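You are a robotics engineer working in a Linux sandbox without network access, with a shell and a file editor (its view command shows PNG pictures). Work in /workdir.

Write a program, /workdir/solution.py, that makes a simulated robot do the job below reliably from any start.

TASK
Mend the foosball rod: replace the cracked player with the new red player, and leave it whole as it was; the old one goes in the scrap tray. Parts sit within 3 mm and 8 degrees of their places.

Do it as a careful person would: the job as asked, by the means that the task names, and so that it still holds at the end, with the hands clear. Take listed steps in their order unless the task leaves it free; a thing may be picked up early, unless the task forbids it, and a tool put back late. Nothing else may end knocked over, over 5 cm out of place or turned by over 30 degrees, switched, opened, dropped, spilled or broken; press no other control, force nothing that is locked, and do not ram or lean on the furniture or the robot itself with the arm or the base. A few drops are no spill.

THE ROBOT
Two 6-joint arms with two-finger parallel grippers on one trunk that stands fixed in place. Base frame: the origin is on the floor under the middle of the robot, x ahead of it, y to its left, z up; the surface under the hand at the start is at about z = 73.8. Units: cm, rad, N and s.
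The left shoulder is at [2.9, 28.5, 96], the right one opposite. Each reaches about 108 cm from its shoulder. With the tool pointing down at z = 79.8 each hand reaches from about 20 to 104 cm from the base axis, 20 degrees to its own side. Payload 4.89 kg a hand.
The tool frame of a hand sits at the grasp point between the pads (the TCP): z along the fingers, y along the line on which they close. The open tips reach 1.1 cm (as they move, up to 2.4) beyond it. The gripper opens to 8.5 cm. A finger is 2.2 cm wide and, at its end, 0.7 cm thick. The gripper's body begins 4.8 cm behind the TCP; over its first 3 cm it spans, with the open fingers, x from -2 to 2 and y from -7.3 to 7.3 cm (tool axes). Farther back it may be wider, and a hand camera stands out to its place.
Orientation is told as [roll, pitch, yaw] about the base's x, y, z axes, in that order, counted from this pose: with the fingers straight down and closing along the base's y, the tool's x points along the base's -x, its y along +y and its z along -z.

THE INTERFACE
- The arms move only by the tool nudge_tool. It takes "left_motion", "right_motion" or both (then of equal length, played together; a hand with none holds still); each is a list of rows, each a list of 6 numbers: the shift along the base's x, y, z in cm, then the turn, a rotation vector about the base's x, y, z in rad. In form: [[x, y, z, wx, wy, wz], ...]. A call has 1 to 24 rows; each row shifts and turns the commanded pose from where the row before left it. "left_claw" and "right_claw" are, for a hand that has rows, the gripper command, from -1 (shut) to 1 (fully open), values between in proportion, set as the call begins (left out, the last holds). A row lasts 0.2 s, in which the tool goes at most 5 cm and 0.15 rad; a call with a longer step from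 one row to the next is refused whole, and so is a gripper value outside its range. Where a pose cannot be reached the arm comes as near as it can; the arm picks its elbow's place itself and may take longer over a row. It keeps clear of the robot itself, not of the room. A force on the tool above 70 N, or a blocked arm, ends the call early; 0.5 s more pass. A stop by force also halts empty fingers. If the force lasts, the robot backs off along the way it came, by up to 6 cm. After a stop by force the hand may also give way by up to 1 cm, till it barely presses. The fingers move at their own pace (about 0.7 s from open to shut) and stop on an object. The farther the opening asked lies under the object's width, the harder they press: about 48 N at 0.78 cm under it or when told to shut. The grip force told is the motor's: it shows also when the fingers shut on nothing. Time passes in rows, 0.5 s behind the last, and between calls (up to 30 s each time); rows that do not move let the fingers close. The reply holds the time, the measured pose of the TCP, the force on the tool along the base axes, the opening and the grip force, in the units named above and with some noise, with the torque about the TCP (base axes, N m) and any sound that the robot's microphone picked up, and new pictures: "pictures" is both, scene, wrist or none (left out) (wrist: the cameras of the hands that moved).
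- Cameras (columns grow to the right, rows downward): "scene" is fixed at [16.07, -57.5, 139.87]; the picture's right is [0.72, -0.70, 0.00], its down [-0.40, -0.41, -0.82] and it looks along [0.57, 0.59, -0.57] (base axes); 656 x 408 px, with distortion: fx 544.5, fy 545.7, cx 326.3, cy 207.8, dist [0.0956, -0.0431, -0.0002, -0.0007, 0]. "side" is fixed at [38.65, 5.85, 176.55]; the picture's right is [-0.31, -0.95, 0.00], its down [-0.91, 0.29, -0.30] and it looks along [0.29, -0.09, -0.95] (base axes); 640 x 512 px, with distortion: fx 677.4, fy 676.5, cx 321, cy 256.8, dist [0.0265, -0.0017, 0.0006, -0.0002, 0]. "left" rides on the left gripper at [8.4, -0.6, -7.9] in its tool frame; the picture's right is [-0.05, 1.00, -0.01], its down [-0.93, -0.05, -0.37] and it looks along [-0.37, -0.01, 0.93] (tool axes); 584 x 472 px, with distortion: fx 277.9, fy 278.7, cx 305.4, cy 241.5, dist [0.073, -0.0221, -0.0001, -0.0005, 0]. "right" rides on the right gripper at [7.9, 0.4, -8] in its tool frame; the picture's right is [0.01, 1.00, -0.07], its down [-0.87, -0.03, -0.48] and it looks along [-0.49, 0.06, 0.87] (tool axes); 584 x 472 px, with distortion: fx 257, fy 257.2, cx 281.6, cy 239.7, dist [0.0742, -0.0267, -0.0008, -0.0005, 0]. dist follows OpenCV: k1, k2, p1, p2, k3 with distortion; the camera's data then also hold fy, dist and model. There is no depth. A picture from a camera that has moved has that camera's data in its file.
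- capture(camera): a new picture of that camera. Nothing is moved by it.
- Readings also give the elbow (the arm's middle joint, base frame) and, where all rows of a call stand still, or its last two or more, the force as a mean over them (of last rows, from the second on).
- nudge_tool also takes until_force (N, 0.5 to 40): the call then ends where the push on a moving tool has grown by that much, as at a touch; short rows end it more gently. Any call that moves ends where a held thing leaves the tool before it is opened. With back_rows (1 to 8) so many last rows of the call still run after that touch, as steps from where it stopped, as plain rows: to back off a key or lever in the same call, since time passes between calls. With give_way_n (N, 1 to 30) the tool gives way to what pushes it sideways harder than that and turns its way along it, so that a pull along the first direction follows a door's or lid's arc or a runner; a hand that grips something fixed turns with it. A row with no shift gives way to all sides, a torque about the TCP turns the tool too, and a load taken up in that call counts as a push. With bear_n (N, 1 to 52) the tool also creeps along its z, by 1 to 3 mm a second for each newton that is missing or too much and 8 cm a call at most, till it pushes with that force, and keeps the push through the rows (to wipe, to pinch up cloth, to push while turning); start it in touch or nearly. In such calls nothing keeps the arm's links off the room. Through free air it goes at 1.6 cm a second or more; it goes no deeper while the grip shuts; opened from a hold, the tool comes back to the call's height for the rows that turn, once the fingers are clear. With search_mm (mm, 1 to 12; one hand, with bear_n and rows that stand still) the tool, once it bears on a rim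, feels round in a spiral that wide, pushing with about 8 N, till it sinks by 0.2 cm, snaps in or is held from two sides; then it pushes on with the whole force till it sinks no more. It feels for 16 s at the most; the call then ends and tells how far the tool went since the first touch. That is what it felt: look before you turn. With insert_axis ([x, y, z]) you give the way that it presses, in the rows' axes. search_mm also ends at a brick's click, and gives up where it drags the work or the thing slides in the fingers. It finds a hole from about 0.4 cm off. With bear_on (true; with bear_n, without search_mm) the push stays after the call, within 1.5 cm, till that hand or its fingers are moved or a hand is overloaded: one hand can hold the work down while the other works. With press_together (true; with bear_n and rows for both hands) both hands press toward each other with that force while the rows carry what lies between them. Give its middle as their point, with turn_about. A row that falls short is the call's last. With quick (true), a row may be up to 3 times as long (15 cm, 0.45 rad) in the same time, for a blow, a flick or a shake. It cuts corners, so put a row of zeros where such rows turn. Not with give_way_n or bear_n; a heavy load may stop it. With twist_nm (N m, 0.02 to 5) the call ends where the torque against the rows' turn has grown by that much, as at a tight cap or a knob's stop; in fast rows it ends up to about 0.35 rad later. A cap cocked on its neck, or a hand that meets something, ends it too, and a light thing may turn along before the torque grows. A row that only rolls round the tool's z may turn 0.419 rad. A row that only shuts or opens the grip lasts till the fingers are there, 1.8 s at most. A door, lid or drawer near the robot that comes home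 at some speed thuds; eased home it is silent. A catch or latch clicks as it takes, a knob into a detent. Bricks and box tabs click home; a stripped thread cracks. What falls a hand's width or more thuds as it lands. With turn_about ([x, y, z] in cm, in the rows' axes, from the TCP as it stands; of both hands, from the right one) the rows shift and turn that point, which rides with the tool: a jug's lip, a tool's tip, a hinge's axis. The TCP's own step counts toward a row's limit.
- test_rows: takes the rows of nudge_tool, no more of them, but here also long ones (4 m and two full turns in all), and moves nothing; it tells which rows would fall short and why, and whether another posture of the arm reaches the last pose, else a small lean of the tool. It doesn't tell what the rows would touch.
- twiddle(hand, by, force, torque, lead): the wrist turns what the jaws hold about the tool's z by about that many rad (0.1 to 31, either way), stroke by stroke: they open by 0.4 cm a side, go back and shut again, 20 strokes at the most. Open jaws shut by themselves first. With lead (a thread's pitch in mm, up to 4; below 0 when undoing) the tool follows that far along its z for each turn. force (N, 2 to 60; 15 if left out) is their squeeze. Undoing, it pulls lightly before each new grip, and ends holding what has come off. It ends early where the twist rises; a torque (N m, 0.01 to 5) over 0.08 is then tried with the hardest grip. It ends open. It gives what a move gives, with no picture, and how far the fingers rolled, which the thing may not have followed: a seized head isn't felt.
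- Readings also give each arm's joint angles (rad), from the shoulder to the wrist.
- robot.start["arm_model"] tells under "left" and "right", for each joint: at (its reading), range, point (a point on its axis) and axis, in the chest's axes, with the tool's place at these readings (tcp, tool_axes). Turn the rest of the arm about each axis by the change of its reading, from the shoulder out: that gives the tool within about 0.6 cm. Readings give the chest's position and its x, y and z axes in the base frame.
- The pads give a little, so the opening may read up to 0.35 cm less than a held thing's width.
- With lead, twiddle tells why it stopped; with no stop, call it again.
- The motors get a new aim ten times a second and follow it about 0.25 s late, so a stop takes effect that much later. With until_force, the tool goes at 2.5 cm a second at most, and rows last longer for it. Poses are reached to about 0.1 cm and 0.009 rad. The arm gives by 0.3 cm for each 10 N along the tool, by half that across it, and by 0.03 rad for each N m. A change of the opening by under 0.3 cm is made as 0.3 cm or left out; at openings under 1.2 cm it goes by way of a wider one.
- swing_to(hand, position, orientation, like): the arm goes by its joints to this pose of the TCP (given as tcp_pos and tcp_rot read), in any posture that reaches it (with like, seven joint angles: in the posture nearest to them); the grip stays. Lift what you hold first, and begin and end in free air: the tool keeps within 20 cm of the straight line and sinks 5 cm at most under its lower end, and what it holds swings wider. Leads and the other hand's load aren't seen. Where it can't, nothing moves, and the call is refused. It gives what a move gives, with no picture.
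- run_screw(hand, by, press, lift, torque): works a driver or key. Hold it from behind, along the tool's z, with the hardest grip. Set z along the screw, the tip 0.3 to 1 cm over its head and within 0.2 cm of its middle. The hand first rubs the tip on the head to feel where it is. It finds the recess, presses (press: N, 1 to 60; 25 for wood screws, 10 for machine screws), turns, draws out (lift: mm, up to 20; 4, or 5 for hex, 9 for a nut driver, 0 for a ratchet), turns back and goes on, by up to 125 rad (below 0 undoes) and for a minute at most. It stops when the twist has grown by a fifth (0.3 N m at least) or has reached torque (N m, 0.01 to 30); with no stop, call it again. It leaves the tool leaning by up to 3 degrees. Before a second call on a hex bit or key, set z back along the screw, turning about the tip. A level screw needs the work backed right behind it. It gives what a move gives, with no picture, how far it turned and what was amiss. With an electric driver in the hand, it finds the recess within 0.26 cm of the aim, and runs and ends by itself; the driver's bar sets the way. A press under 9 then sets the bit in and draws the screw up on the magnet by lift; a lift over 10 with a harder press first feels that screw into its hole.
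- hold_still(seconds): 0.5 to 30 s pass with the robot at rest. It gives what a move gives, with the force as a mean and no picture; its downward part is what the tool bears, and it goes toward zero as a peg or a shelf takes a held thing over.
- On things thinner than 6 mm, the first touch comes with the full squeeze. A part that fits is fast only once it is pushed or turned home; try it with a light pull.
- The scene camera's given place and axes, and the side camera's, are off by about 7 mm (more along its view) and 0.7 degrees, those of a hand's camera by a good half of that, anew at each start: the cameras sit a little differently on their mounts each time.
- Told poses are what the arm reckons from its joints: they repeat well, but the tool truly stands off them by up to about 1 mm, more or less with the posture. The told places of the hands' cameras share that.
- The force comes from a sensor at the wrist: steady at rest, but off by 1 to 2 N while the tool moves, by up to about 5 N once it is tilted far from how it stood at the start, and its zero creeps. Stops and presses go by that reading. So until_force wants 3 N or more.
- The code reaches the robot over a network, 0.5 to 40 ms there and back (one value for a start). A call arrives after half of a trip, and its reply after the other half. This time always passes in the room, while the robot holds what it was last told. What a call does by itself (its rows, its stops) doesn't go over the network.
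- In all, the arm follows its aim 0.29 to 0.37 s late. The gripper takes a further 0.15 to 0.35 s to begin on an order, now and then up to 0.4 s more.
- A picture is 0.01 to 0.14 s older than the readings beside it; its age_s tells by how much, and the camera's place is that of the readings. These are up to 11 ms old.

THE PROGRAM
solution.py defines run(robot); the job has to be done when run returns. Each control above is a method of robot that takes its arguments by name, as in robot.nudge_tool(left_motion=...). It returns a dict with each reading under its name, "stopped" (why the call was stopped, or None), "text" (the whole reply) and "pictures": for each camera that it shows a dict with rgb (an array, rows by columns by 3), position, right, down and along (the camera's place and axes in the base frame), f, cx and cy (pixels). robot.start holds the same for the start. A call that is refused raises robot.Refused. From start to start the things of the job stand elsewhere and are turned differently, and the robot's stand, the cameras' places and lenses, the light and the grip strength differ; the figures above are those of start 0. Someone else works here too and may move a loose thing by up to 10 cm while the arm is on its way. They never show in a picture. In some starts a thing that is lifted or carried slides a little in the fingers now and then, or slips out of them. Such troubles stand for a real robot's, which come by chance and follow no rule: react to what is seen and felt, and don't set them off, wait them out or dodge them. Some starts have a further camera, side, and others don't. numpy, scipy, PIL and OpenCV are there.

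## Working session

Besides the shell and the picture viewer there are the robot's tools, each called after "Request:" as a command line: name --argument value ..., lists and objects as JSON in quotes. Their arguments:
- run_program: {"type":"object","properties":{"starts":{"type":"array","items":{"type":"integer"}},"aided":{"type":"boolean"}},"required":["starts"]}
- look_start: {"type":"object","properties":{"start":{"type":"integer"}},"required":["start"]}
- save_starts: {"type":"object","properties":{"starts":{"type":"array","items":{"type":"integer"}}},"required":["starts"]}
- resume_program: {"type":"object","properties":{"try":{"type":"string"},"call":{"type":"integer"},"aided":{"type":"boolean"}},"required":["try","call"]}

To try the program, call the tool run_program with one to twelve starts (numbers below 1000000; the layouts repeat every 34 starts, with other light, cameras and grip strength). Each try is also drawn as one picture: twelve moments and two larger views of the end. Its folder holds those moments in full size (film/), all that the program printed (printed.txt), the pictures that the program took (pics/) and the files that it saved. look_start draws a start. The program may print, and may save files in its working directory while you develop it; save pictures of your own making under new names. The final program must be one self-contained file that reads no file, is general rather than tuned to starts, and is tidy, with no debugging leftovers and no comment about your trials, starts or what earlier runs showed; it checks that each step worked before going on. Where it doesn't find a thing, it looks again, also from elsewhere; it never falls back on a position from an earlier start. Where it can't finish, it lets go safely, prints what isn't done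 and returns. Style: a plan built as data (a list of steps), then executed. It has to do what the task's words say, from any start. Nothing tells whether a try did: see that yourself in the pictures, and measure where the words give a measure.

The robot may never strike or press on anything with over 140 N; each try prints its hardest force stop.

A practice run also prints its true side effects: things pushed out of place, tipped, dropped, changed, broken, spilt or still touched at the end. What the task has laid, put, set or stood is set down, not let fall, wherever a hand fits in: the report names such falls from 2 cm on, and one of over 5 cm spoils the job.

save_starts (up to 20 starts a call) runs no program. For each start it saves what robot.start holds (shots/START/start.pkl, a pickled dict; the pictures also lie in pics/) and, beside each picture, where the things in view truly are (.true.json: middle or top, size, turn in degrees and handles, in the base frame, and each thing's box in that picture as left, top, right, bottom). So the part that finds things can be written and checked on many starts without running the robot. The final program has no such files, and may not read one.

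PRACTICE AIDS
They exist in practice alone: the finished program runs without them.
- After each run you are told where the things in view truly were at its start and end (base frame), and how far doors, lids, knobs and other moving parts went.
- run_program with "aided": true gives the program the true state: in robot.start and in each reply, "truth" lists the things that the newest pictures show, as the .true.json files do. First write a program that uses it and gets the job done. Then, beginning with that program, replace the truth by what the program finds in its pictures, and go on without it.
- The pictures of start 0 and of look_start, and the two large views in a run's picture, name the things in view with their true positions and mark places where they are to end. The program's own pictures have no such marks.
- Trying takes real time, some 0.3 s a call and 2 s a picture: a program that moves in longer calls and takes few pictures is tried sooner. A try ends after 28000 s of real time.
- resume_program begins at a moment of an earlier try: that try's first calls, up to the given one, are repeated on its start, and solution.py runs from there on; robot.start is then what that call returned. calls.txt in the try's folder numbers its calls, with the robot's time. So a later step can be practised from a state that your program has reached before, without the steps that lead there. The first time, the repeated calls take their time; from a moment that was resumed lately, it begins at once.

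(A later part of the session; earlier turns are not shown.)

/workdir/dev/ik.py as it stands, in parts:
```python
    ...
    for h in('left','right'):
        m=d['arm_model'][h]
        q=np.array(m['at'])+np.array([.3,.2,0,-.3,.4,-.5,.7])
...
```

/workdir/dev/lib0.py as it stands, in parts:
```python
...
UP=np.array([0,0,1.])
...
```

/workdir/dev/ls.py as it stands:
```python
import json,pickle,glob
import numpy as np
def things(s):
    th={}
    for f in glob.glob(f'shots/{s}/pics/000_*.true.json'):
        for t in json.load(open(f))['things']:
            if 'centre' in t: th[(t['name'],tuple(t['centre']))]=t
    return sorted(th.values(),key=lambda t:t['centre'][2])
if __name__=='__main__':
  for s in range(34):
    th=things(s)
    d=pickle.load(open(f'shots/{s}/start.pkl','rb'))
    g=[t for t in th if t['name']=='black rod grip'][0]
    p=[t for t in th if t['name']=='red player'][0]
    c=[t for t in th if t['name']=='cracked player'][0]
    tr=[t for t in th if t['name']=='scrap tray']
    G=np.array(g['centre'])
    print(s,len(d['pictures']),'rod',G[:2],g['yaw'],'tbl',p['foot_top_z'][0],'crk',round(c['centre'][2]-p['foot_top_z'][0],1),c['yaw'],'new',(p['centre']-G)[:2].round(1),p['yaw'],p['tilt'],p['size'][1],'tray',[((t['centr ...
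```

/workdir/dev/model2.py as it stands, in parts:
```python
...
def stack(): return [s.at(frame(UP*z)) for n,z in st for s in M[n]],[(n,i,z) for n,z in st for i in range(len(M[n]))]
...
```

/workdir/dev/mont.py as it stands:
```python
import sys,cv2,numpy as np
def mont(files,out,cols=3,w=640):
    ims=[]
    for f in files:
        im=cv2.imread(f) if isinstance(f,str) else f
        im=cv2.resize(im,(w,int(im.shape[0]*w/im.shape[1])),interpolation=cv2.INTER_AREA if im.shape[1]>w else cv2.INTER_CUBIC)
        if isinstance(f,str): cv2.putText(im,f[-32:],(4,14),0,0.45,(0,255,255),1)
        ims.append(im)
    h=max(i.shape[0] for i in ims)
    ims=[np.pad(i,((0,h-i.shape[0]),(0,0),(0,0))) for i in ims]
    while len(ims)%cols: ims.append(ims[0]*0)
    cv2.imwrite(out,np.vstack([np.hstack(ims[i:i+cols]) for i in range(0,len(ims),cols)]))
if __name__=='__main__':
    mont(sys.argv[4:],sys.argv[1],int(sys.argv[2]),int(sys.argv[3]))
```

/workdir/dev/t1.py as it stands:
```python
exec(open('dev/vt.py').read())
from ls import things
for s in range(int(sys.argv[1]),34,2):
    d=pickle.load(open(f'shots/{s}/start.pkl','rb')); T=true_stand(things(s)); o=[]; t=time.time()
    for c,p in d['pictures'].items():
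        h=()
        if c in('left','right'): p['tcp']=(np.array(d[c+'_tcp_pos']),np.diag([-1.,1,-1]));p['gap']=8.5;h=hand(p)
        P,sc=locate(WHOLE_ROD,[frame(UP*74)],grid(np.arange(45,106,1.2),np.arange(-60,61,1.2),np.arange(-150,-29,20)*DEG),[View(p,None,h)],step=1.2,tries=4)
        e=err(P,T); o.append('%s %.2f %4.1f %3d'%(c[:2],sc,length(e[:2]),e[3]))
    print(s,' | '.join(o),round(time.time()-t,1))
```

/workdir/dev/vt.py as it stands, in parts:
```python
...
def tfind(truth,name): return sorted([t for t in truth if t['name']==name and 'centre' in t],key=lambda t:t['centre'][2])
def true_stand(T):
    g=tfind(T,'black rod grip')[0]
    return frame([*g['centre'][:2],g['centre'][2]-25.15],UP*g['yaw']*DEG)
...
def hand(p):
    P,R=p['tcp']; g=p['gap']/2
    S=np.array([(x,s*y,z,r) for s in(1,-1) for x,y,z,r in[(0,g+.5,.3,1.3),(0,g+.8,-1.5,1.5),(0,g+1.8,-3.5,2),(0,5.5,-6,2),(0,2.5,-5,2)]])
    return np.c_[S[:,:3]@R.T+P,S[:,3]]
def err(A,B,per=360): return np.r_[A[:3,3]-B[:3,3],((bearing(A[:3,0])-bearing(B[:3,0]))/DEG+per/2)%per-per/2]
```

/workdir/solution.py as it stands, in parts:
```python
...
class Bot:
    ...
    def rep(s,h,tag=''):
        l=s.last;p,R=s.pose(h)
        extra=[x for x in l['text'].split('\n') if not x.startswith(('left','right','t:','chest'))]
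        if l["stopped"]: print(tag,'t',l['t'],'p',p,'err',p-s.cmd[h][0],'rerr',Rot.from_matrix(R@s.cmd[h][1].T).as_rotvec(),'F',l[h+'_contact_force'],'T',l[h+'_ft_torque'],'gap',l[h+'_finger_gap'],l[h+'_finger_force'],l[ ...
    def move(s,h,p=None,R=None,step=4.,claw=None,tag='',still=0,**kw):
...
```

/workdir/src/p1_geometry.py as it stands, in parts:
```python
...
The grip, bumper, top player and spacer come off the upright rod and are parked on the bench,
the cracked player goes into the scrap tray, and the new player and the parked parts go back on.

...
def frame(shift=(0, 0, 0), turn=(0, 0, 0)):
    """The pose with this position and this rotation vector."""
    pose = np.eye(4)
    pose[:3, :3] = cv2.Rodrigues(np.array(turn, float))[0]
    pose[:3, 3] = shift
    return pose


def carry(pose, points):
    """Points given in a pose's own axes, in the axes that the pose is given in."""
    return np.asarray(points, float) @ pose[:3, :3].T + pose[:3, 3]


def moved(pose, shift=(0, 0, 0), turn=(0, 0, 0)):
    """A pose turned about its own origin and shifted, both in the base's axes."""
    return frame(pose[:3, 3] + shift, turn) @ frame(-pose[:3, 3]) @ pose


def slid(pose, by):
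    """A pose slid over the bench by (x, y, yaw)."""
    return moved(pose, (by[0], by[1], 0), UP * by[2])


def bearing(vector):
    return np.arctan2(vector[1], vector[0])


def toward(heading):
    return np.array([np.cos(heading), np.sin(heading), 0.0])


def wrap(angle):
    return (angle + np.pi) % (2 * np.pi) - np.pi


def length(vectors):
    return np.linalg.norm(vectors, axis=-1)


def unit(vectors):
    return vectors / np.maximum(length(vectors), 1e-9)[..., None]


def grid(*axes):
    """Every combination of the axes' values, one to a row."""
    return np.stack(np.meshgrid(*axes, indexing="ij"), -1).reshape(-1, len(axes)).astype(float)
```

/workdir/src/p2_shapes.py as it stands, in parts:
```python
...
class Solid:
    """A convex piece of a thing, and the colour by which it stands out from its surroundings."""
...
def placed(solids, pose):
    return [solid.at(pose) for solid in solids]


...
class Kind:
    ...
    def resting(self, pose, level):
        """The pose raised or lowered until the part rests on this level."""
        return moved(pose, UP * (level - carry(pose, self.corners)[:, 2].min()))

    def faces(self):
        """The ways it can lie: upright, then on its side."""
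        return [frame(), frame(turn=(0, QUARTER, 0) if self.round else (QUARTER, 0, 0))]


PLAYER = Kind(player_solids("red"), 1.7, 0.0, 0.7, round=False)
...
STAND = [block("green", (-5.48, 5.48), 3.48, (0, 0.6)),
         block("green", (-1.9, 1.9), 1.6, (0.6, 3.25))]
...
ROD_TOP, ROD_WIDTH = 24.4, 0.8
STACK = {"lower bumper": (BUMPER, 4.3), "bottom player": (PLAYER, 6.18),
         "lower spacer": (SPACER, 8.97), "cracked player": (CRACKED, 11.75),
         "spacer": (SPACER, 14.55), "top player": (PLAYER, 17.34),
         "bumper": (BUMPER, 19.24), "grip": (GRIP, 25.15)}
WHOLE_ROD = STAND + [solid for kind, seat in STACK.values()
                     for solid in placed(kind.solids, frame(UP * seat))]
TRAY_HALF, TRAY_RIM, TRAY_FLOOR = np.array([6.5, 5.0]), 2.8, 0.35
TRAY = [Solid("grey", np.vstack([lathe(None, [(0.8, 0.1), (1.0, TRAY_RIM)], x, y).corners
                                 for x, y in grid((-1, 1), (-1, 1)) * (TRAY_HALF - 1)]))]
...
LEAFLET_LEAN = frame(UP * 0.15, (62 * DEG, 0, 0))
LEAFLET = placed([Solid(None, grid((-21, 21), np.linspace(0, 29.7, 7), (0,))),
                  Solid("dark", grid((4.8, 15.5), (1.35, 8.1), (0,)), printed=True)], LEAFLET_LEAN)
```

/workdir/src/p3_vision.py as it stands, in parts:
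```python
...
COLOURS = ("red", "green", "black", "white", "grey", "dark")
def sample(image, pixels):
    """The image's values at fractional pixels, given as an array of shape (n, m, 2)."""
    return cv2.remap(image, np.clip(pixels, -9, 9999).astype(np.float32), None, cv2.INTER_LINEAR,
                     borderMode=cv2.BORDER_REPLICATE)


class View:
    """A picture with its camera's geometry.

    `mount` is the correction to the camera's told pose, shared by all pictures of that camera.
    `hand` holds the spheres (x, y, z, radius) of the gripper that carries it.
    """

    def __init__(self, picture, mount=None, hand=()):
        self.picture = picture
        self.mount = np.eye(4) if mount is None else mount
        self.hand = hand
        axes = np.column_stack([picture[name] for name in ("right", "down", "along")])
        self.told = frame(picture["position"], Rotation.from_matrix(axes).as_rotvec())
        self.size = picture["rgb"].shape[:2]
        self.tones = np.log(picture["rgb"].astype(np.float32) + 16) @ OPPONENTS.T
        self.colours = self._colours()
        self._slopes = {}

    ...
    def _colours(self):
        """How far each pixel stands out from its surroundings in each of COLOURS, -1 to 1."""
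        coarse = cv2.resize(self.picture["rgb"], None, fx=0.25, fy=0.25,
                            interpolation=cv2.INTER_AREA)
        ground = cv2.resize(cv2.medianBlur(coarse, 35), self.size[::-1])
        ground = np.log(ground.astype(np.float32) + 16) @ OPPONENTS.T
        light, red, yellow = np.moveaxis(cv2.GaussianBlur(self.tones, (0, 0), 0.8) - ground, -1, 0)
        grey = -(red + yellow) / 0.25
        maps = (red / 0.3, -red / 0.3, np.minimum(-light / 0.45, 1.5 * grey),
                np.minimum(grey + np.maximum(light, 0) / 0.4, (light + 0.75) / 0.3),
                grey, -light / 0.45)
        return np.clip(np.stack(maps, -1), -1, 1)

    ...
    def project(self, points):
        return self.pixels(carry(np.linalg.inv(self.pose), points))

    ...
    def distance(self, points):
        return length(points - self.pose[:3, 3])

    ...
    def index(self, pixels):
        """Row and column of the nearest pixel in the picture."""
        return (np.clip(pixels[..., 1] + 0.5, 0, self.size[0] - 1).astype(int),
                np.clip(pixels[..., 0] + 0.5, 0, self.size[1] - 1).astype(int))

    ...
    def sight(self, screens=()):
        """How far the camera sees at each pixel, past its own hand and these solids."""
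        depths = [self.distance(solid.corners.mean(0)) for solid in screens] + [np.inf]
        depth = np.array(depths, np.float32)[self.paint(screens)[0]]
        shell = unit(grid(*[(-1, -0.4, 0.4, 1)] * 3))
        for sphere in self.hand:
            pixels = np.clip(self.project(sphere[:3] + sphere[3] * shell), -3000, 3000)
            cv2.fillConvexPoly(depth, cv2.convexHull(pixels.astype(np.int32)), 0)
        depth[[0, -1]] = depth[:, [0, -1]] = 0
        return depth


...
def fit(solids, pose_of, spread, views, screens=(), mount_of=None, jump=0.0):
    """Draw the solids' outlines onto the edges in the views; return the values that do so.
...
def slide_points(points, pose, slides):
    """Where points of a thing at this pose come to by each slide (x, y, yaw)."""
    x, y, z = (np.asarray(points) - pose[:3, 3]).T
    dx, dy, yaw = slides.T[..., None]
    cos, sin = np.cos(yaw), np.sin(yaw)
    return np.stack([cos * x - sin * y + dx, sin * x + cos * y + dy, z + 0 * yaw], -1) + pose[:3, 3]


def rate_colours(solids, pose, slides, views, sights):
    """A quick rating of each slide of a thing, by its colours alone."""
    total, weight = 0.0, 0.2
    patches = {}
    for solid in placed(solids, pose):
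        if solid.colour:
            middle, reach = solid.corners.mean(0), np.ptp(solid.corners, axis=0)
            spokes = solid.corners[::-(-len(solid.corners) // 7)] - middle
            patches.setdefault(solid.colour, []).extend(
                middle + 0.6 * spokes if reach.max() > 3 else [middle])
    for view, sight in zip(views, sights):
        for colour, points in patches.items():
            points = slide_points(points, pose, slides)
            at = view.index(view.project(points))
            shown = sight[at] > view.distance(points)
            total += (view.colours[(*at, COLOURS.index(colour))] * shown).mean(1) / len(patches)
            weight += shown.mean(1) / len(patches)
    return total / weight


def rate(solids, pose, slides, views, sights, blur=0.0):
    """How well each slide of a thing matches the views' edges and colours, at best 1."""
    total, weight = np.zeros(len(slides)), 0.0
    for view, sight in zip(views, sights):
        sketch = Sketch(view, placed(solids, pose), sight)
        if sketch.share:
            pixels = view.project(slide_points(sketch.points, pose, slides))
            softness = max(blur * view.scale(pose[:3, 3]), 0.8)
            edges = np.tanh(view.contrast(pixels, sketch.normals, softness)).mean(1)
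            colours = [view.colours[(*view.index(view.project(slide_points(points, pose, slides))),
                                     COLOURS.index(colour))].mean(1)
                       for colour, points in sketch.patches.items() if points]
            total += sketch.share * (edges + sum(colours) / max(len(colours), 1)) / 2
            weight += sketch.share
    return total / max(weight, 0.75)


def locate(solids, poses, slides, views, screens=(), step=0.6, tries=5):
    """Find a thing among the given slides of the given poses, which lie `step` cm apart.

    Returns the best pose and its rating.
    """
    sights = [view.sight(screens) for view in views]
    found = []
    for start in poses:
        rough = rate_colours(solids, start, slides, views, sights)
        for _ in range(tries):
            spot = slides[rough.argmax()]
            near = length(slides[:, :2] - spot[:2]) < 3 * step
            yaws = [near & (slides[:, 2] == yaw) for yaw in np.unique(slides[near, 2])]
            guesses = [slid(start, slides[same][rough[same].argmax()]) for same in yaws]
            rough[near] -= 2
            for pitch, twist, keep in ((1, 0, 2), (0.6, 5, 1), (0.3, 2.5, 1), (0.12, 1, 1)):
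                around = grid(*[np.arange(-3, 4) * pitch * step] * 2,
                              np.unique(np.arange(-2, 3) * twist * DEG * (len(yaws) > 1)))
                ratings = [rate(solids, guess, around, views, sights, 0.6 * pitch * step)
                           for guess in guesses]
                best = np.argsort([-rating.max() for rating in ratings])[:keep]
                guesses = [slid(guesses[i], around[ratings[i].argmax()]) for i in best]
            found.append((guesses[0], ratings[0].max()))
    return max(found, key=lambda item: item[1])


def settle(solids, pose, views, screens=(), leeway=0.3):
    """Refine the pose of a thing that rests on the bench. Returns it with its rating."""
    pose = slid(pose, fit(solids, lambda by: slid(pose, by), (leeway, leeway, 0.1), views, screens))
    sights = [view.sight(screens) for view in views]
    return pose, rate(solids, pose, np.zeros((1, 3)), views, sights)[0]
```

```bash
cd /workdir; python3 - <<'E'
s=open('src/p3_vision.py').read()
i=s.index('def rate_colours');j=s.index('def rate(')
s=s[:i]+'''def rate_colours(solids, pose, slides, views, sights):
    """A quick rating of each slide of a thing, by its colours alone."""
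    patches = {}
    for solid in placed(solids, pose):
        if solid.colour:
            middle, reach = solid.corners.mean(0), np.ptp(solid.corners, axis=0)
            spokes = solid.corners[::len(solid.corners) // 8 + 1] - middle
            patches.setdefault(solid.colour, []).extend(
                middle + 0.6 * spokes if reach.max() > 3 else [middle])
    ratings = []
    for colour, points in patches.items():
        points, total, weight = slide_points(points, pose, slides), 0.0, 0.0
        for view, sight in zip(views, sights):
            at = view.index(view.project(points))
            shown = sight[at] > view.distance(points)
            total += (view.colours[(*at, COLOURS.index(colour))] * shown).mean(1)
            weight += shown.mean(1)
        ratings.append(total / np.maximum(weight, 0.75))
    return (np.mean(ratings, 0) + np.min(ratings, 0)) / 2


'''+s[j:]
i=s.index('def locate');j=s.index('def settle(')
s=s[:i]+'''def locate(solids, poses, slides, views, screens=(), step=0.6, tries=12):
    """Find a thing among the given slides of the given poses, which lie `step` cm apart.

    Returns the best pose and its rating.
    """
    sights = [view.sight(screens) for view in views]
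    yaws = np.unique(slides[:, 2])
    guesses = []
    for start in poses:
        rough = rate_colours(solids, start, slides, views, sights)
        for _ in range(tries):
            near = length(slides[:, :2] - slides[rough.argmax(), :2]) < 3.5 * step
            order = np.flatnonzero(near)[np.argsort(-rough[near])]
            best_of_yaw = np.sort(np.unique(slides[order, 2], return_index=True)[1])
            guesses += [slid(start, slides[i]) for i in order[best_of_yaw[:6]]]
            rough[near] -= 2
    for pitch, twist, keep in ((1, 8, 6), (0.6, 5, 3), (0.3, 2.5, 2), (0.12, 1, 1)):
        around = grid(*[np.arange(-3, 4) * pitch * step] * 2,
                      np.arange(-1, 2) * twist * DEG if len(yaws) > 1 else [0])
        ratings = [rate(solids, guess, around, views, sights, 0.6 * pitch * step)
                   for guess in guesses]
        best = np.argsort([-rating.max() for rating in ratings])[:keep]
        guesses = [slid(guesses[i], around[ratings[i].argmax()]) for i in best]
    return guesses[0], ratings[best[0]].max()


'''+s[j:]
s=s.replace('return np.clip(np.stack(maps, -1), -1, 1)','return np.tanh(1.3 * np.stack(maps, -1))')
open('src/p3_vision.py','w').write(s)
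E
sed -i 's/,tries=4//' dev/t1.py
cat > dev/t2.py <<'E'
exec(open('dev/vt.py').read())
rng=np.random.default_rng(0); ims=[]
for d in sorted(glob.glob('runs/005*')):
    P=pickle.load(open(d+'/pics.pkl','rb')); m=np.eye(4); TT=sum([p['truth'] for p in P],[])
    V=[View(p,m,hand(p)) for p in P]; T0=true_stand(TT); t=time.time()
    G=moved(T0,np.r_[rng.uniform(-3,3,2),74-T0[2,3]],UP*rng.uniform(-.3,.3))
    T,sc=locate(WHOLE_ROD,[G],grid(*[np.arange(-6,6.1,1)]*2,np.arange(-40,41,20)*DEG),V[:2],step=1,tries=2)
    def cal(T,V,jump):
        m0=m.copy(); po=lambda x:moved(T,x[:3],UP*x[3])
        return po(fit(WHOLE_ROD,po,[2,2,2,.1,.4,.4,.7,.01,.01,.01],V,mount_of=lambda x:m0@frame(x[4:7],x[7:]),jump=jump))
    T=cal(T,V[:2],1.5); o=['stand %.2f'%sc,err(T,T0)]
    B,sc=locate(LEAFLET,[T@frame((14,16,0))],grid(*[np.arange(-22,22.1,1.5)]*2,np.arange(-30,31,10)*DEG),V[:2],placed(WHOLE_ROD,T),step=1.5)
    b=tfind(TT,'foosball leaflet'); o+=['board %.2f'%sc,err(B@frame((0,9.65,13.2)),frame(b[0]['centre'],UP*b[0]['yaw']*DEG)) if b else '']
    T=cal(T,V,1.0); scr=placed(WHOLE_ROD,T)+placed(LEAFLET[:1],B)
    def area(step,yaws):
        g=grid(np.arange(-38,34,step),np.arange(-23,26,step),yaws*DEG); g[:,:2]=g[:,:2]@T[:2,:2].T; return g
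    Y,sc=locate(TRAY,[T],area(1.2,np.arange(0,180,30)),V[:2],scr,step=1.2); Y,s2=settle(TRAY,Y,V[:3],scr)
    b=tfind(TT,'scrap tray')[0]; o+=['tray %.2f %.2f'%(sc,s2),err(Y,frame(b['centre'],UP*b['yaw']*DEG),180)[[0,1,3]]]
    N,sc=locate(PLAYER.solids,[PLAYER.resting(T,T[2,3])],area(.6,np.arange(0,360,15)),V[:3],scr+placed(TRAY,Y)); N,s2=settle(PLAYER.solids,N,V,scr)
    b=tfind(TT,'red player')[0]; o+=['new %.2f %.2f'%(sc,s2),err(N@frame(PLAYER.middle),frame(b['centre'],UP*b['yaw']*DEG))[[0,1,3]]]
    print(d[14:],*o,round(time.time()-t))
E
export OMP_NUM_THREADS=1 OPENBLAS_NUM_THREADS=1; (python3 dev/t1.py 0 & python3 dev/t1.py 1; wait) | sort -n | awk '$4>4 || $19>4'; python3 dev/t2.py
```

```text
0 sc 0.69  1.3   1 | ri 0.71  0.4   2 | le 0.59  0.5   0 | si 0.45 47.2  21 5.7
0 stand 0.42 [-0.53 -0.33  0.9   0.09] board 0.88 [-0.65 -0.38  0.85  0.09] tray 0.93 0.91 [-0.36 -0.18 -0.42] new 0.90 0.90 [0.02 0.   0.11] 4
12 stand 0.55 [0.   0.16 0.04 0.45] board 0.95 [ 0.21 -0.29 -0.01 -1.05] tray 0.95 0.93 [-0.36  0.03 -0.62] new 0.80 0.79 [0.01 0.05 0.33] 3
13 stand 0.60 [-0.19  0.08  0.31 -0.64] board 0.91 [-0.26  0.1   0.26  0.36] tray 0.87 0.87 [ 0.09 -0.03 -0.53] new 0.68 0.73 [ 0.07 -0.07  0.59] 4
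18 stand 0.45 [ 0.48 -0.34 -0.38  0.07] board 0.91 [ 1.05 -0.05 -0.43 -0.93] tray 0.87 0.83 [-0.16 -0.48 -0.3 ] new 0.55 0.59 [-0.01  0.14 -0.43] 3
2 stand 0.54 [-0.05  0.08 -0.17 -0.28] board 0.90 [ 0.28  0.03 -0.22 -0.28] tray 0.95 0.94 [-0.42 -0.22 -0.53] new 0.78 0.73 [0.03 0.05 0.93] 3
22 stand 0.74 [-0.06 -0.41 -0.08 -0.18] board 0.94 [ 0.27 -0.4  -0.13 -0.68] tray 0.91 0.88 [-0.39 -0.18 -0.73] new 0.86 0.87 [ 0.01  0.01 -0.58] 4
26 stand 0.64 [ 0.03  0.11 -0.06 -0.7 ] board 0.91 [ 0.13  0.18 -0.21 -0.7 ] tray 0.93 0.94 [ 0.08 -0.15  0.34] new 0.69 0.54 [ -4.66  -3.91 136.01] 3
3 stand 0.60 [-0.18  0.38  0.11 -0.  ] board 0.95 [ 0.33  0.19  0.06 -0.  ] tray 0.94 0.87 [-0.23 -0.42  0.53] new 0.57 0.60 [ 0.08 -0.04  0.21] 3
```

```bash
cd /workdir; cat > src/p4_motion.py <<'E'
# -------------------------------------------------------------------------------------- motion

UPPER_ARM, FOREARM, WRIST_OFFSET, WRIST_LINK, WRIST_TO_TCP = 42.5, 39.2, 13.4, 10.0, 24.2
LONGEST_STRETCH = 80.7
WIDE_OPEN = 8.5
PAD_HALF = 1.1


class Setback(Exception):
    """A step went wrong in a way that another look and another try may mend."""


class Slipped(Setback):
    """The held part left the fingers."""


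class GiveUp(Exception):
    """The job can't be finished."""


def tool_pose(stances):
    """The tool's pose in a stance: its fingers lean from straight down toward the heading."""
    stances = np.asarray(stances, float)
    heading, tilt = stances[..., 3], stances[..., 4, None]
    ahead = np.stack([np.cos(heading), np.sin(heading), 0 * heading], -1)
    pose = np.tile(np.eye(4), stances.shape[:-1] + (1, 1))
    pose[..., :3, :] = np.stack([-ahead * np.cos(tilt) - UP * np.sin(tilt), np.cross(UP, ahead),
                                 ahead * np.sin(tilt) - UP * np.cos(tilt), stances[..., :3]], -1)
    return pose


def stance_of(poses):
    heading = np.arctan2(-poses[..., 0, 1], poses[..., 1, 1])
    tilt = np.arctan2(-poses[..., 2, 0], -poses[..., 2, 2])
    return np.concatenate([poses[..., :3, 3], heading[..., None], tilt[..., None]], -1)


def raised(stances, height):
    return stances + np.multiply.outer(height, [0, 0, 1, 0, 0])


def backed(stances, distance):
    """Stances drawn back along the fingers."""
    stances = np.array(stances, float)
    stances[..., :3] -= distance * tool_pose(stances)[..., :3, 2]
    return stances


def tip_reach(gap):
    """How far the finger tips reach past the TCP; they swing back as they open."""
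    return np.sqrt(5.7 ** 2 - (gap / 2 - 0.55) ** 2) - 3.28


def finger_spheres(gap):
    """Spheres (x, y, z, radius), in the tool's axes, that fill the fingers at this opening."""
    y, tip = gap / 2, tip_reach(gap)
    finger = [(x, y + 0.38, tip - 0.4, 0.42) for x in (-0.7, 0, 0.7)]
    finger += [(x, y + 0.55, tip - back, 0.62) for x in (-0.55, 0.55) for back in (1.2, 2.1)]
    finger += [(0, y + 1.0, tip - 3.3, 1.3), (0, y + 1.9, tip - 4.9, 1.9),
               (0, 0.6 * y + 3.3, -4.5, 1.9), (0, 0.22 * y + 4.6, -6.5, 2.0), (0, 1.6, -6.6, 2.4)]
    return np.vstack([finger, np.array(finger) * (1, -1, 1, 1)])


def spheres_at(poses, spheres):
    centres = spheres[:, :3] @ np.swapaxes(poses[..., :3, :3], -1, -2) + poses[..., None, :3, 3]
    return np.concatenate([centres, np.broadcast_to(spheres[:, 3:], centres.shape[:-1] + (1,))], -1)


def part_spheres(kind, pose):
    """A row of spheres that covers a part at this pose."""
    half = (kind.high - kind.low) / 2
    radius = np.sort(half)[1]
    end = np.eye(3)[half.argmax()] * (half.max() - 0.8 * radius)
    centres = carry(pose, kind.middle + np.linspace(-1, 1, 5)[:, None] * end)
    return np.c_[centres, np.full(5, 1.1 * radius)]


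class Boxes:
    """Things to keep clear of, as upright or leaning boxes: (pose, low corner, high corner)."""

    def __init__(self, boxes):
        self.boxes = [(np.linalg.inv(pose @ frame(np.add(low, high) / 2)), np.subtract(high, low) / 2)
                      for pose, low, high in boxes]

    def distance(self, points):
        flat = np.reshape(points, (-1, 3))
        nearest = np.full(len(flat), 1e4)
        for inverse, half in self.boxes:
            outside = np.maximum(np.abs(carry(inverse, flat)) - half, 0)
            nearest = np.minimum(nearest, np.einsum("ij,ij->i", outside, outside))
        return np.sqrt(nearest).reshape(np.shape(points)[:-1])


class Arm:
    """One arm with its gripper and its camera."""

    def __init__(self, robot, side):
        self.robot, self.side = robot, side
        self.reply = robot.start
        self.mirror = 1 if side == "right" else -1
        self.base = np.add(robot.start["chest position"], robot.start["arm_model"][side]["point"][0])
        self.mount = np.eye(4)
        self.calibrated = False
        self.load = None         # the part in the fingers
        self.hold = None         # its pose in the tool's axes
        camera = robot.start["pictures"].get(side) or robot.capture(camera=side)["pictures"][side]
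        lens = np.array(camera["position"])
        self.lens, housing = carry(np.linalg.inv(self.tool), [lens, lens - 1.4 * camera["along"]])
        self.body = np.array([(*housing, 2.9), (5.0, 0, -11.5, 2.2), (0, 0, -11.5, 4.3),
                              (0, 0, -15.5, 4.8), (0, 0, -20, 5.3), (0, 0, -25, 6.5)])

    def reading(self, name):
        return np.array(self.reply[f"{self.side}_{name}"])

    @property
    def tool(self):
        turn = Rotation.from_euler("xyz", self.reading("tcp_rot")).as_rotvec()
        return frame(self.reading("tcp_pos"), turn) @ np.diag([-1.0, 1, -1, 1])

    @property
    def stance(self):
        return self.unwound(stance_of(self.tool))

    @property
    def gap(self):
        return float(self.reading("finger_gap"))

    def swing(self, stances):
        """How far the heading is turned from the plane in which the arm bends."""
        wrist = backed(stances, WRIST_TO_TCP)[..., :2] - self.base[:2]
        aside = np.arcsin(np.minimum(WRIST_OFFSET / length(wrist), 1))
        return wrap(stances[..., 3] - np.arctan2(wrist[..., 1], wrist[..., 0]) + self.mirror * aside)

    def unwound(self, stances):
        """The stances with headings counted the way round that the wrist can turn."""
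        stances = np.array(stances, float)
        swing = self.swing(stances)
        stances[..., 3] = wrap(stances[..., 3] - swing) + swing
        return stances

    def posture(self, stances):
        """The shoulder's distance to the wrist (inf past a joint's range), and spheres round it."""
        poses, wrist = tool_pose(stances), backed(stances, WRIST_TO_TCP)[:, :3]
        plane = stances[:, 3] - self.swing(stances)
        inward = self.mirror * np.c_[-np.sin(plane), np.cos(plane), 0 * plane]
        link = self.mirror * np.cross(poses[:, :3, 2], inward)
        sound = (length(link) > 0.35) & ((unit(link) * poses[:, :3, 0]).sum(1) < np.cos(0.25))
        knuckle = wrist - WRIST_LINK * unit(link)
        root = knuckle - WRIST_OFFSET * inward
        stretch = length(root - self.base)
        joints = np.stack([knuckle, (knuckle + root) / 2, root], 1)
        return (np.where(sound & (stretch > 25), stretch, np.inf),
                np.concatenate([joints, np.full((len(stances), 3, 1), 7.0)], -1))

    def room(self, stances, gap, boxes, level, extra=()):
        """Each stance's clearance from the boxes, or -1 where it is out of reach or too low."""
        stretch, joints = self.posture(stances)
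        hand = np.vstack([finger_spheres(gap), self.body, *extra])
        spheres = np.concatenate([spheres_at(tool_pose(stances), hand), joints], 1)
        height = (spheres[..., 2] - spheres[..., 3]).min(1) - level
        possible = (stretch < LONGEST_STRETCH) & (height > 0.05)
        room = np.full(len(stances), -1.0)
        spheres = spheres[possible]
        room[possible] = (boxes.distance(spheres[..., :3]) - spheres[..., 3]).min(1)
        return room

    def look(self, at_load=False):
        """A new picture from this hand's camera."""
        picture = self.robot.capture(camera=self.side)["pictures"][self.side]
        return self.view(picture, at_load)

    def view(self, picture, at_load=False):
        hand = [finger_spheres(self.gap)] + ([] if at_load else self.load_spheres())
        return View(picture, self.mount, spheres_at(self.tool, np.vstack(hand)))

    def load_spheres(self):
        return [part_spheres(self.load.kind, self.hold)] if self.load else []

    def nudge(self, rows, gap=None, **options):
        """Play rows of motion. Returns why they were stopped, if they were."""
        if gap is not None:
            options[f"{self.side}_claw"] = float(np.clip(2 * gap / WIDE_OPEN - 1, -1, 1))
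        width = self.gap
        for batch in np.array_split(np.array(rows, float), -(-len(rows) // 24)):
            self.reply = self.robot.nudge_tool(**{f"{self.side}_motion": batch.tolist()}, **options)
            stopped = self.reply["stopped"]
            if self.load and ("left the tool" in (stopped or "") or self.gap < 0.45 * width):
                raise Slipped(f"the {self.load.name} slipped out of the fingers")
            if stopped:
                return stopped
        return None

    def stay(self, rows=2, **options):
        return self.nudge(np.zeros((rows, 6)), **options)

    def shift(self, by, pace, **options):
        """Go straight, `pace` cm to a row, without turning."""
        count = max(int(np.ceil(length(by) / pace)), 1)
        return self.nudge([np.r_[by, 0, 0, 0] / count] * count, **options)

    def follow(self, stances, **options):
        poses = np.concatenate([[self.tool], tool_pose(stances)])
        turns = Rotation.from_matrix(poses[1:, :3, :3] @ np.swapaxes(poses[:-1, :3, :3], 1, 2))
        return self.nudge(np.c_[np.diff(poses[:, :3, 3], axis=0), turns.as_rotvec()], **options)

    def trim(self, stance):
        """Come exactly to a stance that is near and in free air."""
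        stance = self.unwound(stance)
        for _ in range(3):
            error = stance - self.stance
            if length(error[:2]) < 0.06 and np.abs(error[2:] * (1, 10, 10)).max() < 0.12:
                break
            self.follow(leg(self.stance, stance))


def leg(start, end):
    """The stances, one to a row, of a straight move that begins and ends gently."""
    way = end - start
    rows = max(length(way[:3]) / 4.0, length(way[3:]) / 0.135)
    ramp = [0.3, 0.7] if rows > 1 else [0.3]
    steps = np.r_[ramp, np.ones(max(int(np.ceil(rows - 2)), 0)), ramp[::-1]]
    return start + way * (np.cumsum(steps) / steps.sum())[:, None]


def route(arm, goal, room):
    """A short way to a stance that keeps clear, as `room(stances)` tells, or None."""
    start, goal = arm.stance, arm.unwound(goal)
    ends = np.maximum(room(np.array([start, goal])), -0.5)

    def clear(a, b):
        count = int(max(length(b[:3] - a[:3]) / 1.2, length(b[3:] - a[3:]) / 0.08)) + 2
        stances = np.linspace(a, b, count)[1:]
        gone = [length((stances - end) * (1, 1, 1, 5, 5)) for end in (start, goal)]
        wanted = np.minimum(*[0.7 * min(end, 2) - 0.3 + 0.1 * far for end, far in zip(ends, gone)])
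        return (room(stances) > np.minimum(wanted, 2.2)).all()

    def exits(end):
        inward = np.r_[unit((arm.base - end[:3]) * (1, 1, 0)), 0, 0]
        rearward = np.r_[-toward(end[3]), 0, 0]
        ways = [raised(end, up) + aside for up in (0, 6, 13, 21, 30)
                for aside in (0, 7 * rearward, 8 * inward, 18 * inward)]
        return [way for way in ways if np.allclose(way, end) or clear(end, way)]

    if clear(start, goal):
        return leg(start, goal)
    plans = []
    for out, back in product(exits(start), exits(goal)):
        stops = (start, out, back, goal)
        legs = [leg(a, b) for a, b in zip(stops, stops[1:]) if not np.allclose(a, b)]
        plans.append((np.vstack(legs), out, back))
    plans.sort(key=lambda plan: len(plan[0]))
    return next((rows for rows, out, back in plans if clear(out, back)), None)


E
cat > src/p5_bench.py <<'E'
# ----------------------------------------------------------------------------------- the bench

BENCH_LEVEL = 74.0                                  # roughly; it is measured at the stand
WORK_AREA = np.array([(-40.0, -24.0), (37.0, 30.0)])  # round the stand, in its axes


@dataclass(eq=False)
class Part:
    name: str
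    kind: Kind
    seat: float                     # height of its middle when it is on the rod
    on_rod: bool = True
    pose: np.ndarray | None = None  # where it lies when it is off the rod, if that is known


class Bench:
    """What is known of the things on the bench."""

    def __init__(self):
        self.stand = self.leaflet = self.tray = None
        self.bare_spots = np.zeros((0, 3))
        self.parts = {name: Part(name, kind, seat) for name, (kind, seat) in STACK.items()}
        self.parts["new player"] = Part("new player", PLAYER, STACK["cracked player"][1], False)

    @property
    def level(self):
        return BENCH_LEVEL if self.stand is None else self.stand[2, 3]

    def seat(self, part):
        return self.stand @ frame(UP * part.seat)

    def pose(self, part):
        return self.seat(part) if part.on_rod else part.pose

    def others(self, but):
        """The parts whose poses are known, with these poses."""
        known = [(part, self.pose(part)) for part in self.parts.values() if part is not but]
        return [(part, pose) for part, pose in known if pose is not None]

    def in_tray(self, points, margin=0.0):
        return (np.abs(carry(np.linalg.inv(self.tray), points)[..., :2]) < TRAY_HALF - margin).all(-1)

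    def boxes(self, but=None):
        """Everything to keep clear of, with margins, except the bench's top and one part."""
        if self.stand is None:
            return Boxes([(frame(), (45, -150, 0), (150, 150, BENCH_LEVEL + 30.5))])
        (left, _), (right, _) = WORK_AREA
        boxes = [(self.stand, low, high) for low, high in (
            ((-5.6, -3.6, 0), (5.6, 3.6, 0.8)), ((-3.5, -1.7, 0), (2.1, 1.7, 3.4)),
            ((-0.45, -0.45, 0), (0.45, 0.45, ROD_TOP)),
            # Other people's work lies to both sides, and a wall is at the back.
            ((-120, -30, 0), (left - 2, 50, 6)), ((right, -30, 0), (120, 50, 6)),
            ((-120, 10, 0), (left - 4, 50, 28)), ((right + 10, 10, 0), (120, 50, 28)),
            ((-120, 42, 0), (120, 80, 40)))]
        if self.leaflet is None:
            boxes.append((self.stand, (-20, 10, 0), (50, 50, 27)))
        else:
            boxes.append((self.leaflet @ LEAFLET_LEAN, (-22, -1, -8), (22, 30.5, 1)))
            boxes.append((self.leaflet, (-22, 0, 0), (22, 20, 1)))
        if self.tray is not None and but != "tray":
            outer, inner = TRAY_HALF + 0.3, TRAY_HALF - 0.6
            for turn, corner in product((0, np.pi), ((inner[0], -outer[1]), (-outer[0], inner[1]))):
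                boxes.append((self.tray @ frame(turn=UP * turn), (*corner, 0), (*outer, TRAY_RIM + 0.2)))
        boxes += [(pose, part.kind.low - 0.15, part.kind.high + 0.15) for part, pose in self.others(but)]
        return Boxes(boxes)

    def screens(self, but=None):
        """The solids that may hide one part, or the tray."""
        solids = placed(STAND[:2], self.stand)
        for part, pose in self.others(but):
            solids += placed(part.kind.solids, pose)
        return solids + ([] if self.leaflet is None else placed(LEAFLET_STRIPS, self.leaflet))

    def search_slides(self, step, yaws, but):
        """Slides from the stand to every free place of the work area."""
        spots = carry(self.stand, grid(*[np.arange(a, b, step) for a, b in WORK_AREA.T], [1.0]))
        spots = spots[self.boxes(but).distance(spots) > 0.15] - self.stand[:3, 3]
        return np.c_[np.repeat(spots[:, :2], len(yaws), 0), np.tile(yaws, len(spots))]

    def note_bare_spots(self, views):
        """Keep the spots near the stand round which the pictures show nothing but bench."""
        spots = carry(self.stand, grid(np.arange(-27, 28, 3), np.arange(-15, 10, 3), [0]))
        disc = grid(*[np.arange(-4, 5)] * 2, [0])
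        points = spots[:, None] + disc[length(disc) < 4.5]
        wood = np.zeros(points.shape[:2], bool)
        for view in views:
            pixels = view.project(points)
            shown = view.sight(self.screens())[view.index(pixels)] > view.distance(points)
            if shown.any():
                tones = sample(cv2.GaussianBlur(view.tones, (0, 0), 1.5), pixels)
                light, red, yellow = np.moveaxis(tones - np.median(tones[shown], 0), -1, 0)
                wood |= shown & (light > -0.7) & (np.abs(red) < 0.16) & (np.abs(red + yellow) < 0.4)
        self.bare_spots = spots[wood.mean(1) > 0.93]

    def parking(self, part, attitude):
        """Poses, with their costs, in which a part may be set aside on the face of `attitude`."""
        local = carry(np.linalg.inv(self.stand), self.bare_spots)
        room = self.boxes(part).distance(self.bare_spots + 0.5 * UP)
        costs = (0.35 * np.maximum(9 - room, 0) + 0.03 * length(local)
                 + 0.15 * np.maximum(-9 - local[:, 1], 0))
        for other, pose in self.others(part):
            if not other.on_rod:
                costs += 0.08 * np.maximum(16 - length(self.bare_spots - pose[:3, 3]), 0)
        fits = np.flatnonzero(room > (part.kind.high - part.kind.low).max() / 2 + 0.8)
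        return [(self.lay(part, attitude, self.bare_spots[i], yaw), costs[i])
                for i in fits[np.argsort(costs[fits])[:40]] for yaw in np.arange(0, 360, 30) * DEG]

    def scrapping(self, part, attitude):
        """Poses, with their costs, in which a part lies well inside the tray."""
        goals = []
        for x, y, yaw in grid((-2, -1, 0, 1, 2), (-1.5, 0, 1.5), np.arange(0, 360, 15) * DEG):
            pose = self.lay(part, attitude, carry(self.tray, (x, y, TRAY_FLOOR)), yaw)
            corners = carry(np.linalg.inv(self.tray) @ pose, part.kind.corners)
            margin = (TRAY_HALF - np.abs(corners[:, :2])).min()
            if margin > 1.1:
                goals.append((pose, 2.7 - margin))
        return goals

    def seating(self, part, _attitude):
        """Poses, with their costs, of a part on the rod. A round one is best turned as it was."""
        yaws = np.arange(0, 360, 30) if part.kind.round else [0]
        return [(slid(self.seat(part), (0, 0, yaw * DEG)), 2.0 * (yaw != 0)) for yaw in yaws]

    @staticmethod
    def lay(part, attitude, spot, yaw):
        """The pose of a part that is turned by `yaw` and rests with its middle over a spot."""
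        pose = moved(attitude, turn=UP * yaw)
        return part.kind.resting(moved(pose, spot - carry(pose, part.kind.middle)), spot[2])


# ---------------------------------------------------------------------------- choosing a grasp

STAND_OFF = 5.0                                     # from here the hand looks, then closes in
ROD_TILTS = np.array([27, 34, 41]) * DEG            # these keep the gripper's body off the rod
BENCH_TILTS = np.array([10, 27, 38, -10, -30, -52]) * DEG


@dataclass
class Transfer:
    """One pick and one put."""
    cost: float
    arm: Arm
    hold: np.ndarray       # the part's pose in the tool's axes
    width: float           # of the part between the jaws
    opening: float         # of the jaws as they come and go
    start: np.ndarray      # the part's pose before
    goal: np.ndarray       # and after

    def stance(self, pose):
        return stance_of(pose @ np.linalg.inv(self.hold))


def upright(pose):
    return abs(pose[2, 2]) > 0.7


def grasps(kind, pose, tilts):
    """The ways to take a part: (stance, width between the jaws, extra cost)."""
    point = carry(pose, UP * kind.hold_at)
    if not kind.round:
        along = bearing(pose[:3, 0])
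        ways = [(along + turn, point, kind.width if upright(pose) else 2.0, 0) for turn in (0, np.pi)]
        ways += [(along + turn, carry(pose, kind.middle), 7.45, 4) for turn in (-QUARTER, QUARTER)]
    elif upright(pose):
        ways = [(bearing(pose[:3, 0]) + turn * DEG, point, kind.width, 0) for turn in range(0, 360, 30)]
    else:
        ways = [(bearing(pose[:3, 2]) + turn, point, kind.width, 0) for turn in (0, np.pi)]
    floor = carry(pose, kind.corners)[:, 2].min()
    for (heading, middle, width, cost), tilt in product(ways, tilts):
        tip = backed(np.r_[middle, heading, tilt], -kind.bite)
        tip[2] = max(tip[2], floor + 0.2 + PAD_HALF * abs(np.sin(tilt)))
        yield backed(tip, tip_reach(width)), width, cost


def strain(arm, stances, opening, boxes, level, lift):
    """The cost of coming to each stance with open jaws and of lifting from it; inf if barred."""
    checks = [stances, backed(stances, STAND_OFF / 2), backed(stances, STAND_OFF),
              raised(stances, lift / 2), raised(stances, lift)]
    room, stretch = np.full(len(stances), 9.0), np.zeros(len(stances))
    for check in checks:
        alive = room > 0.15
        room[alive] = np.minimum(room[alive], arm.room(check[alive], opening, boxes, level))
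        stretch = np.maximum(stretch, arm.posture(check)[0])
    costs = (np.maximum(2.5 - room, 0) + 0.3 * np.maximum(stretch - 75, 0)
             + 0.12 * arm.swing(stances) ** 2)
    return np.where(room > 0.15, costs, np.inf)


def transfers(bench, arm, part, pose, goals):
    """The ways, cheapest first, in which one arm can bring a part to one of the goals."""
    if not goals:
        return []
    kind, boxes = part.kind, bench.boxes(part)
    targets, target_costs = (np.array(column) for column in zip(*goals))
    from_rod, to_rod = (length(end[:3, 3] - bench.seat(part)[:3, 3]) < 0.5 for end in (pose, targets[0]))
    at_rod = from_rod or to_rod
    off_rod = ROD_TOP + 1.5 - part.seat - kind.low[2]
    starts = [pose]
    if not upright(pose) and not kind.press_fit:
        starts.append(pose @ frame(turn=(np.pi, 0, 0)))
    picks = []
    for start in starts:
        for stance, width, cost in grasps(kind, start, ROD_TILTS if at_rod else BENCH_TILTS):
            cost += 2.0 * abs(stance[4] - (ROD_TILTS if at_rod else BENCH_TILTS)[0])
            for spare, penalty in () if at_rod and width > kind.width else ((2.2, 0), (0.9, 1.5)):
                opening = min(width + spare, WIDE_OPEN)
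                effort = strain(arm, stance[None], opening, boxes, bench.level,
                                off_rod if from_rod else 4.0)[0]
                if np.isfinite(effort):
                    picks.append((cost + penalty + effort, stance, width, opening, start))
                    break
    found, useful = [], 0
    for cost, stance, width, opening, start in sorted(picks, key=lambda pick: pick[0]):
        hold = np.linalg.inv(tool_pose(stance)) @ start
        tools = targets @ np.linalg.inv(hold)
        puts = stance_of(tools)
        sound = (np.abs(tools[:, 2, 1]) < 0.05) & (np.abs(puts[:, 4]) < 66 * DEG)
        sound = np.flatnonzero(sound & (not to_rod or upright(start)))
        costs = cost + target_costs[sound] + strain(arm, puts[sound], opening, boxes, bench.level,
                                                    off_rod if to_rod else 4.0)
        costs += 0.15 * np.abs(arm.unwound(puts[sound])[:, 3] - arm.unwound(stance)[3])
        found += [Transfer(total, arm, hold, width, opening, start, targets[i])
                  for i, total in zip(sound, costs) if np.isfinite(total)]
        useful += np.isfinite(costs).any()
        if useful == 6:
            break
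    return sorted(found, key=lambda transfer: transfer.cost)


def next_transfer(bench, arms, part, pose, goals_for, regrasps):
    """The first transfer on a way to the goals with so many stops on the bench, or None."""
    if not regrasps:
        goals = goals_for(part, pose)
        return next((way for arm in arms for way in transfers(bench, arm, part, pose, goals)), None)
    for arm, attitude in product(arms, [bench.stand] if upright(pose) else [bench.stand, pose]):
        tried = []
        for way in transfers(bench, arm, part, pose, bench.parking(part, attitude)):
            alike = any(np.allclose(way.goal[:3, :3], other[:3, :3], atol=0.1)
                        and length(way.goal[:3, 3] - other[:3, 3]) < 15 for other in tried)
            if not alike and len(tried) < 16:
                tried.append(way.goal)
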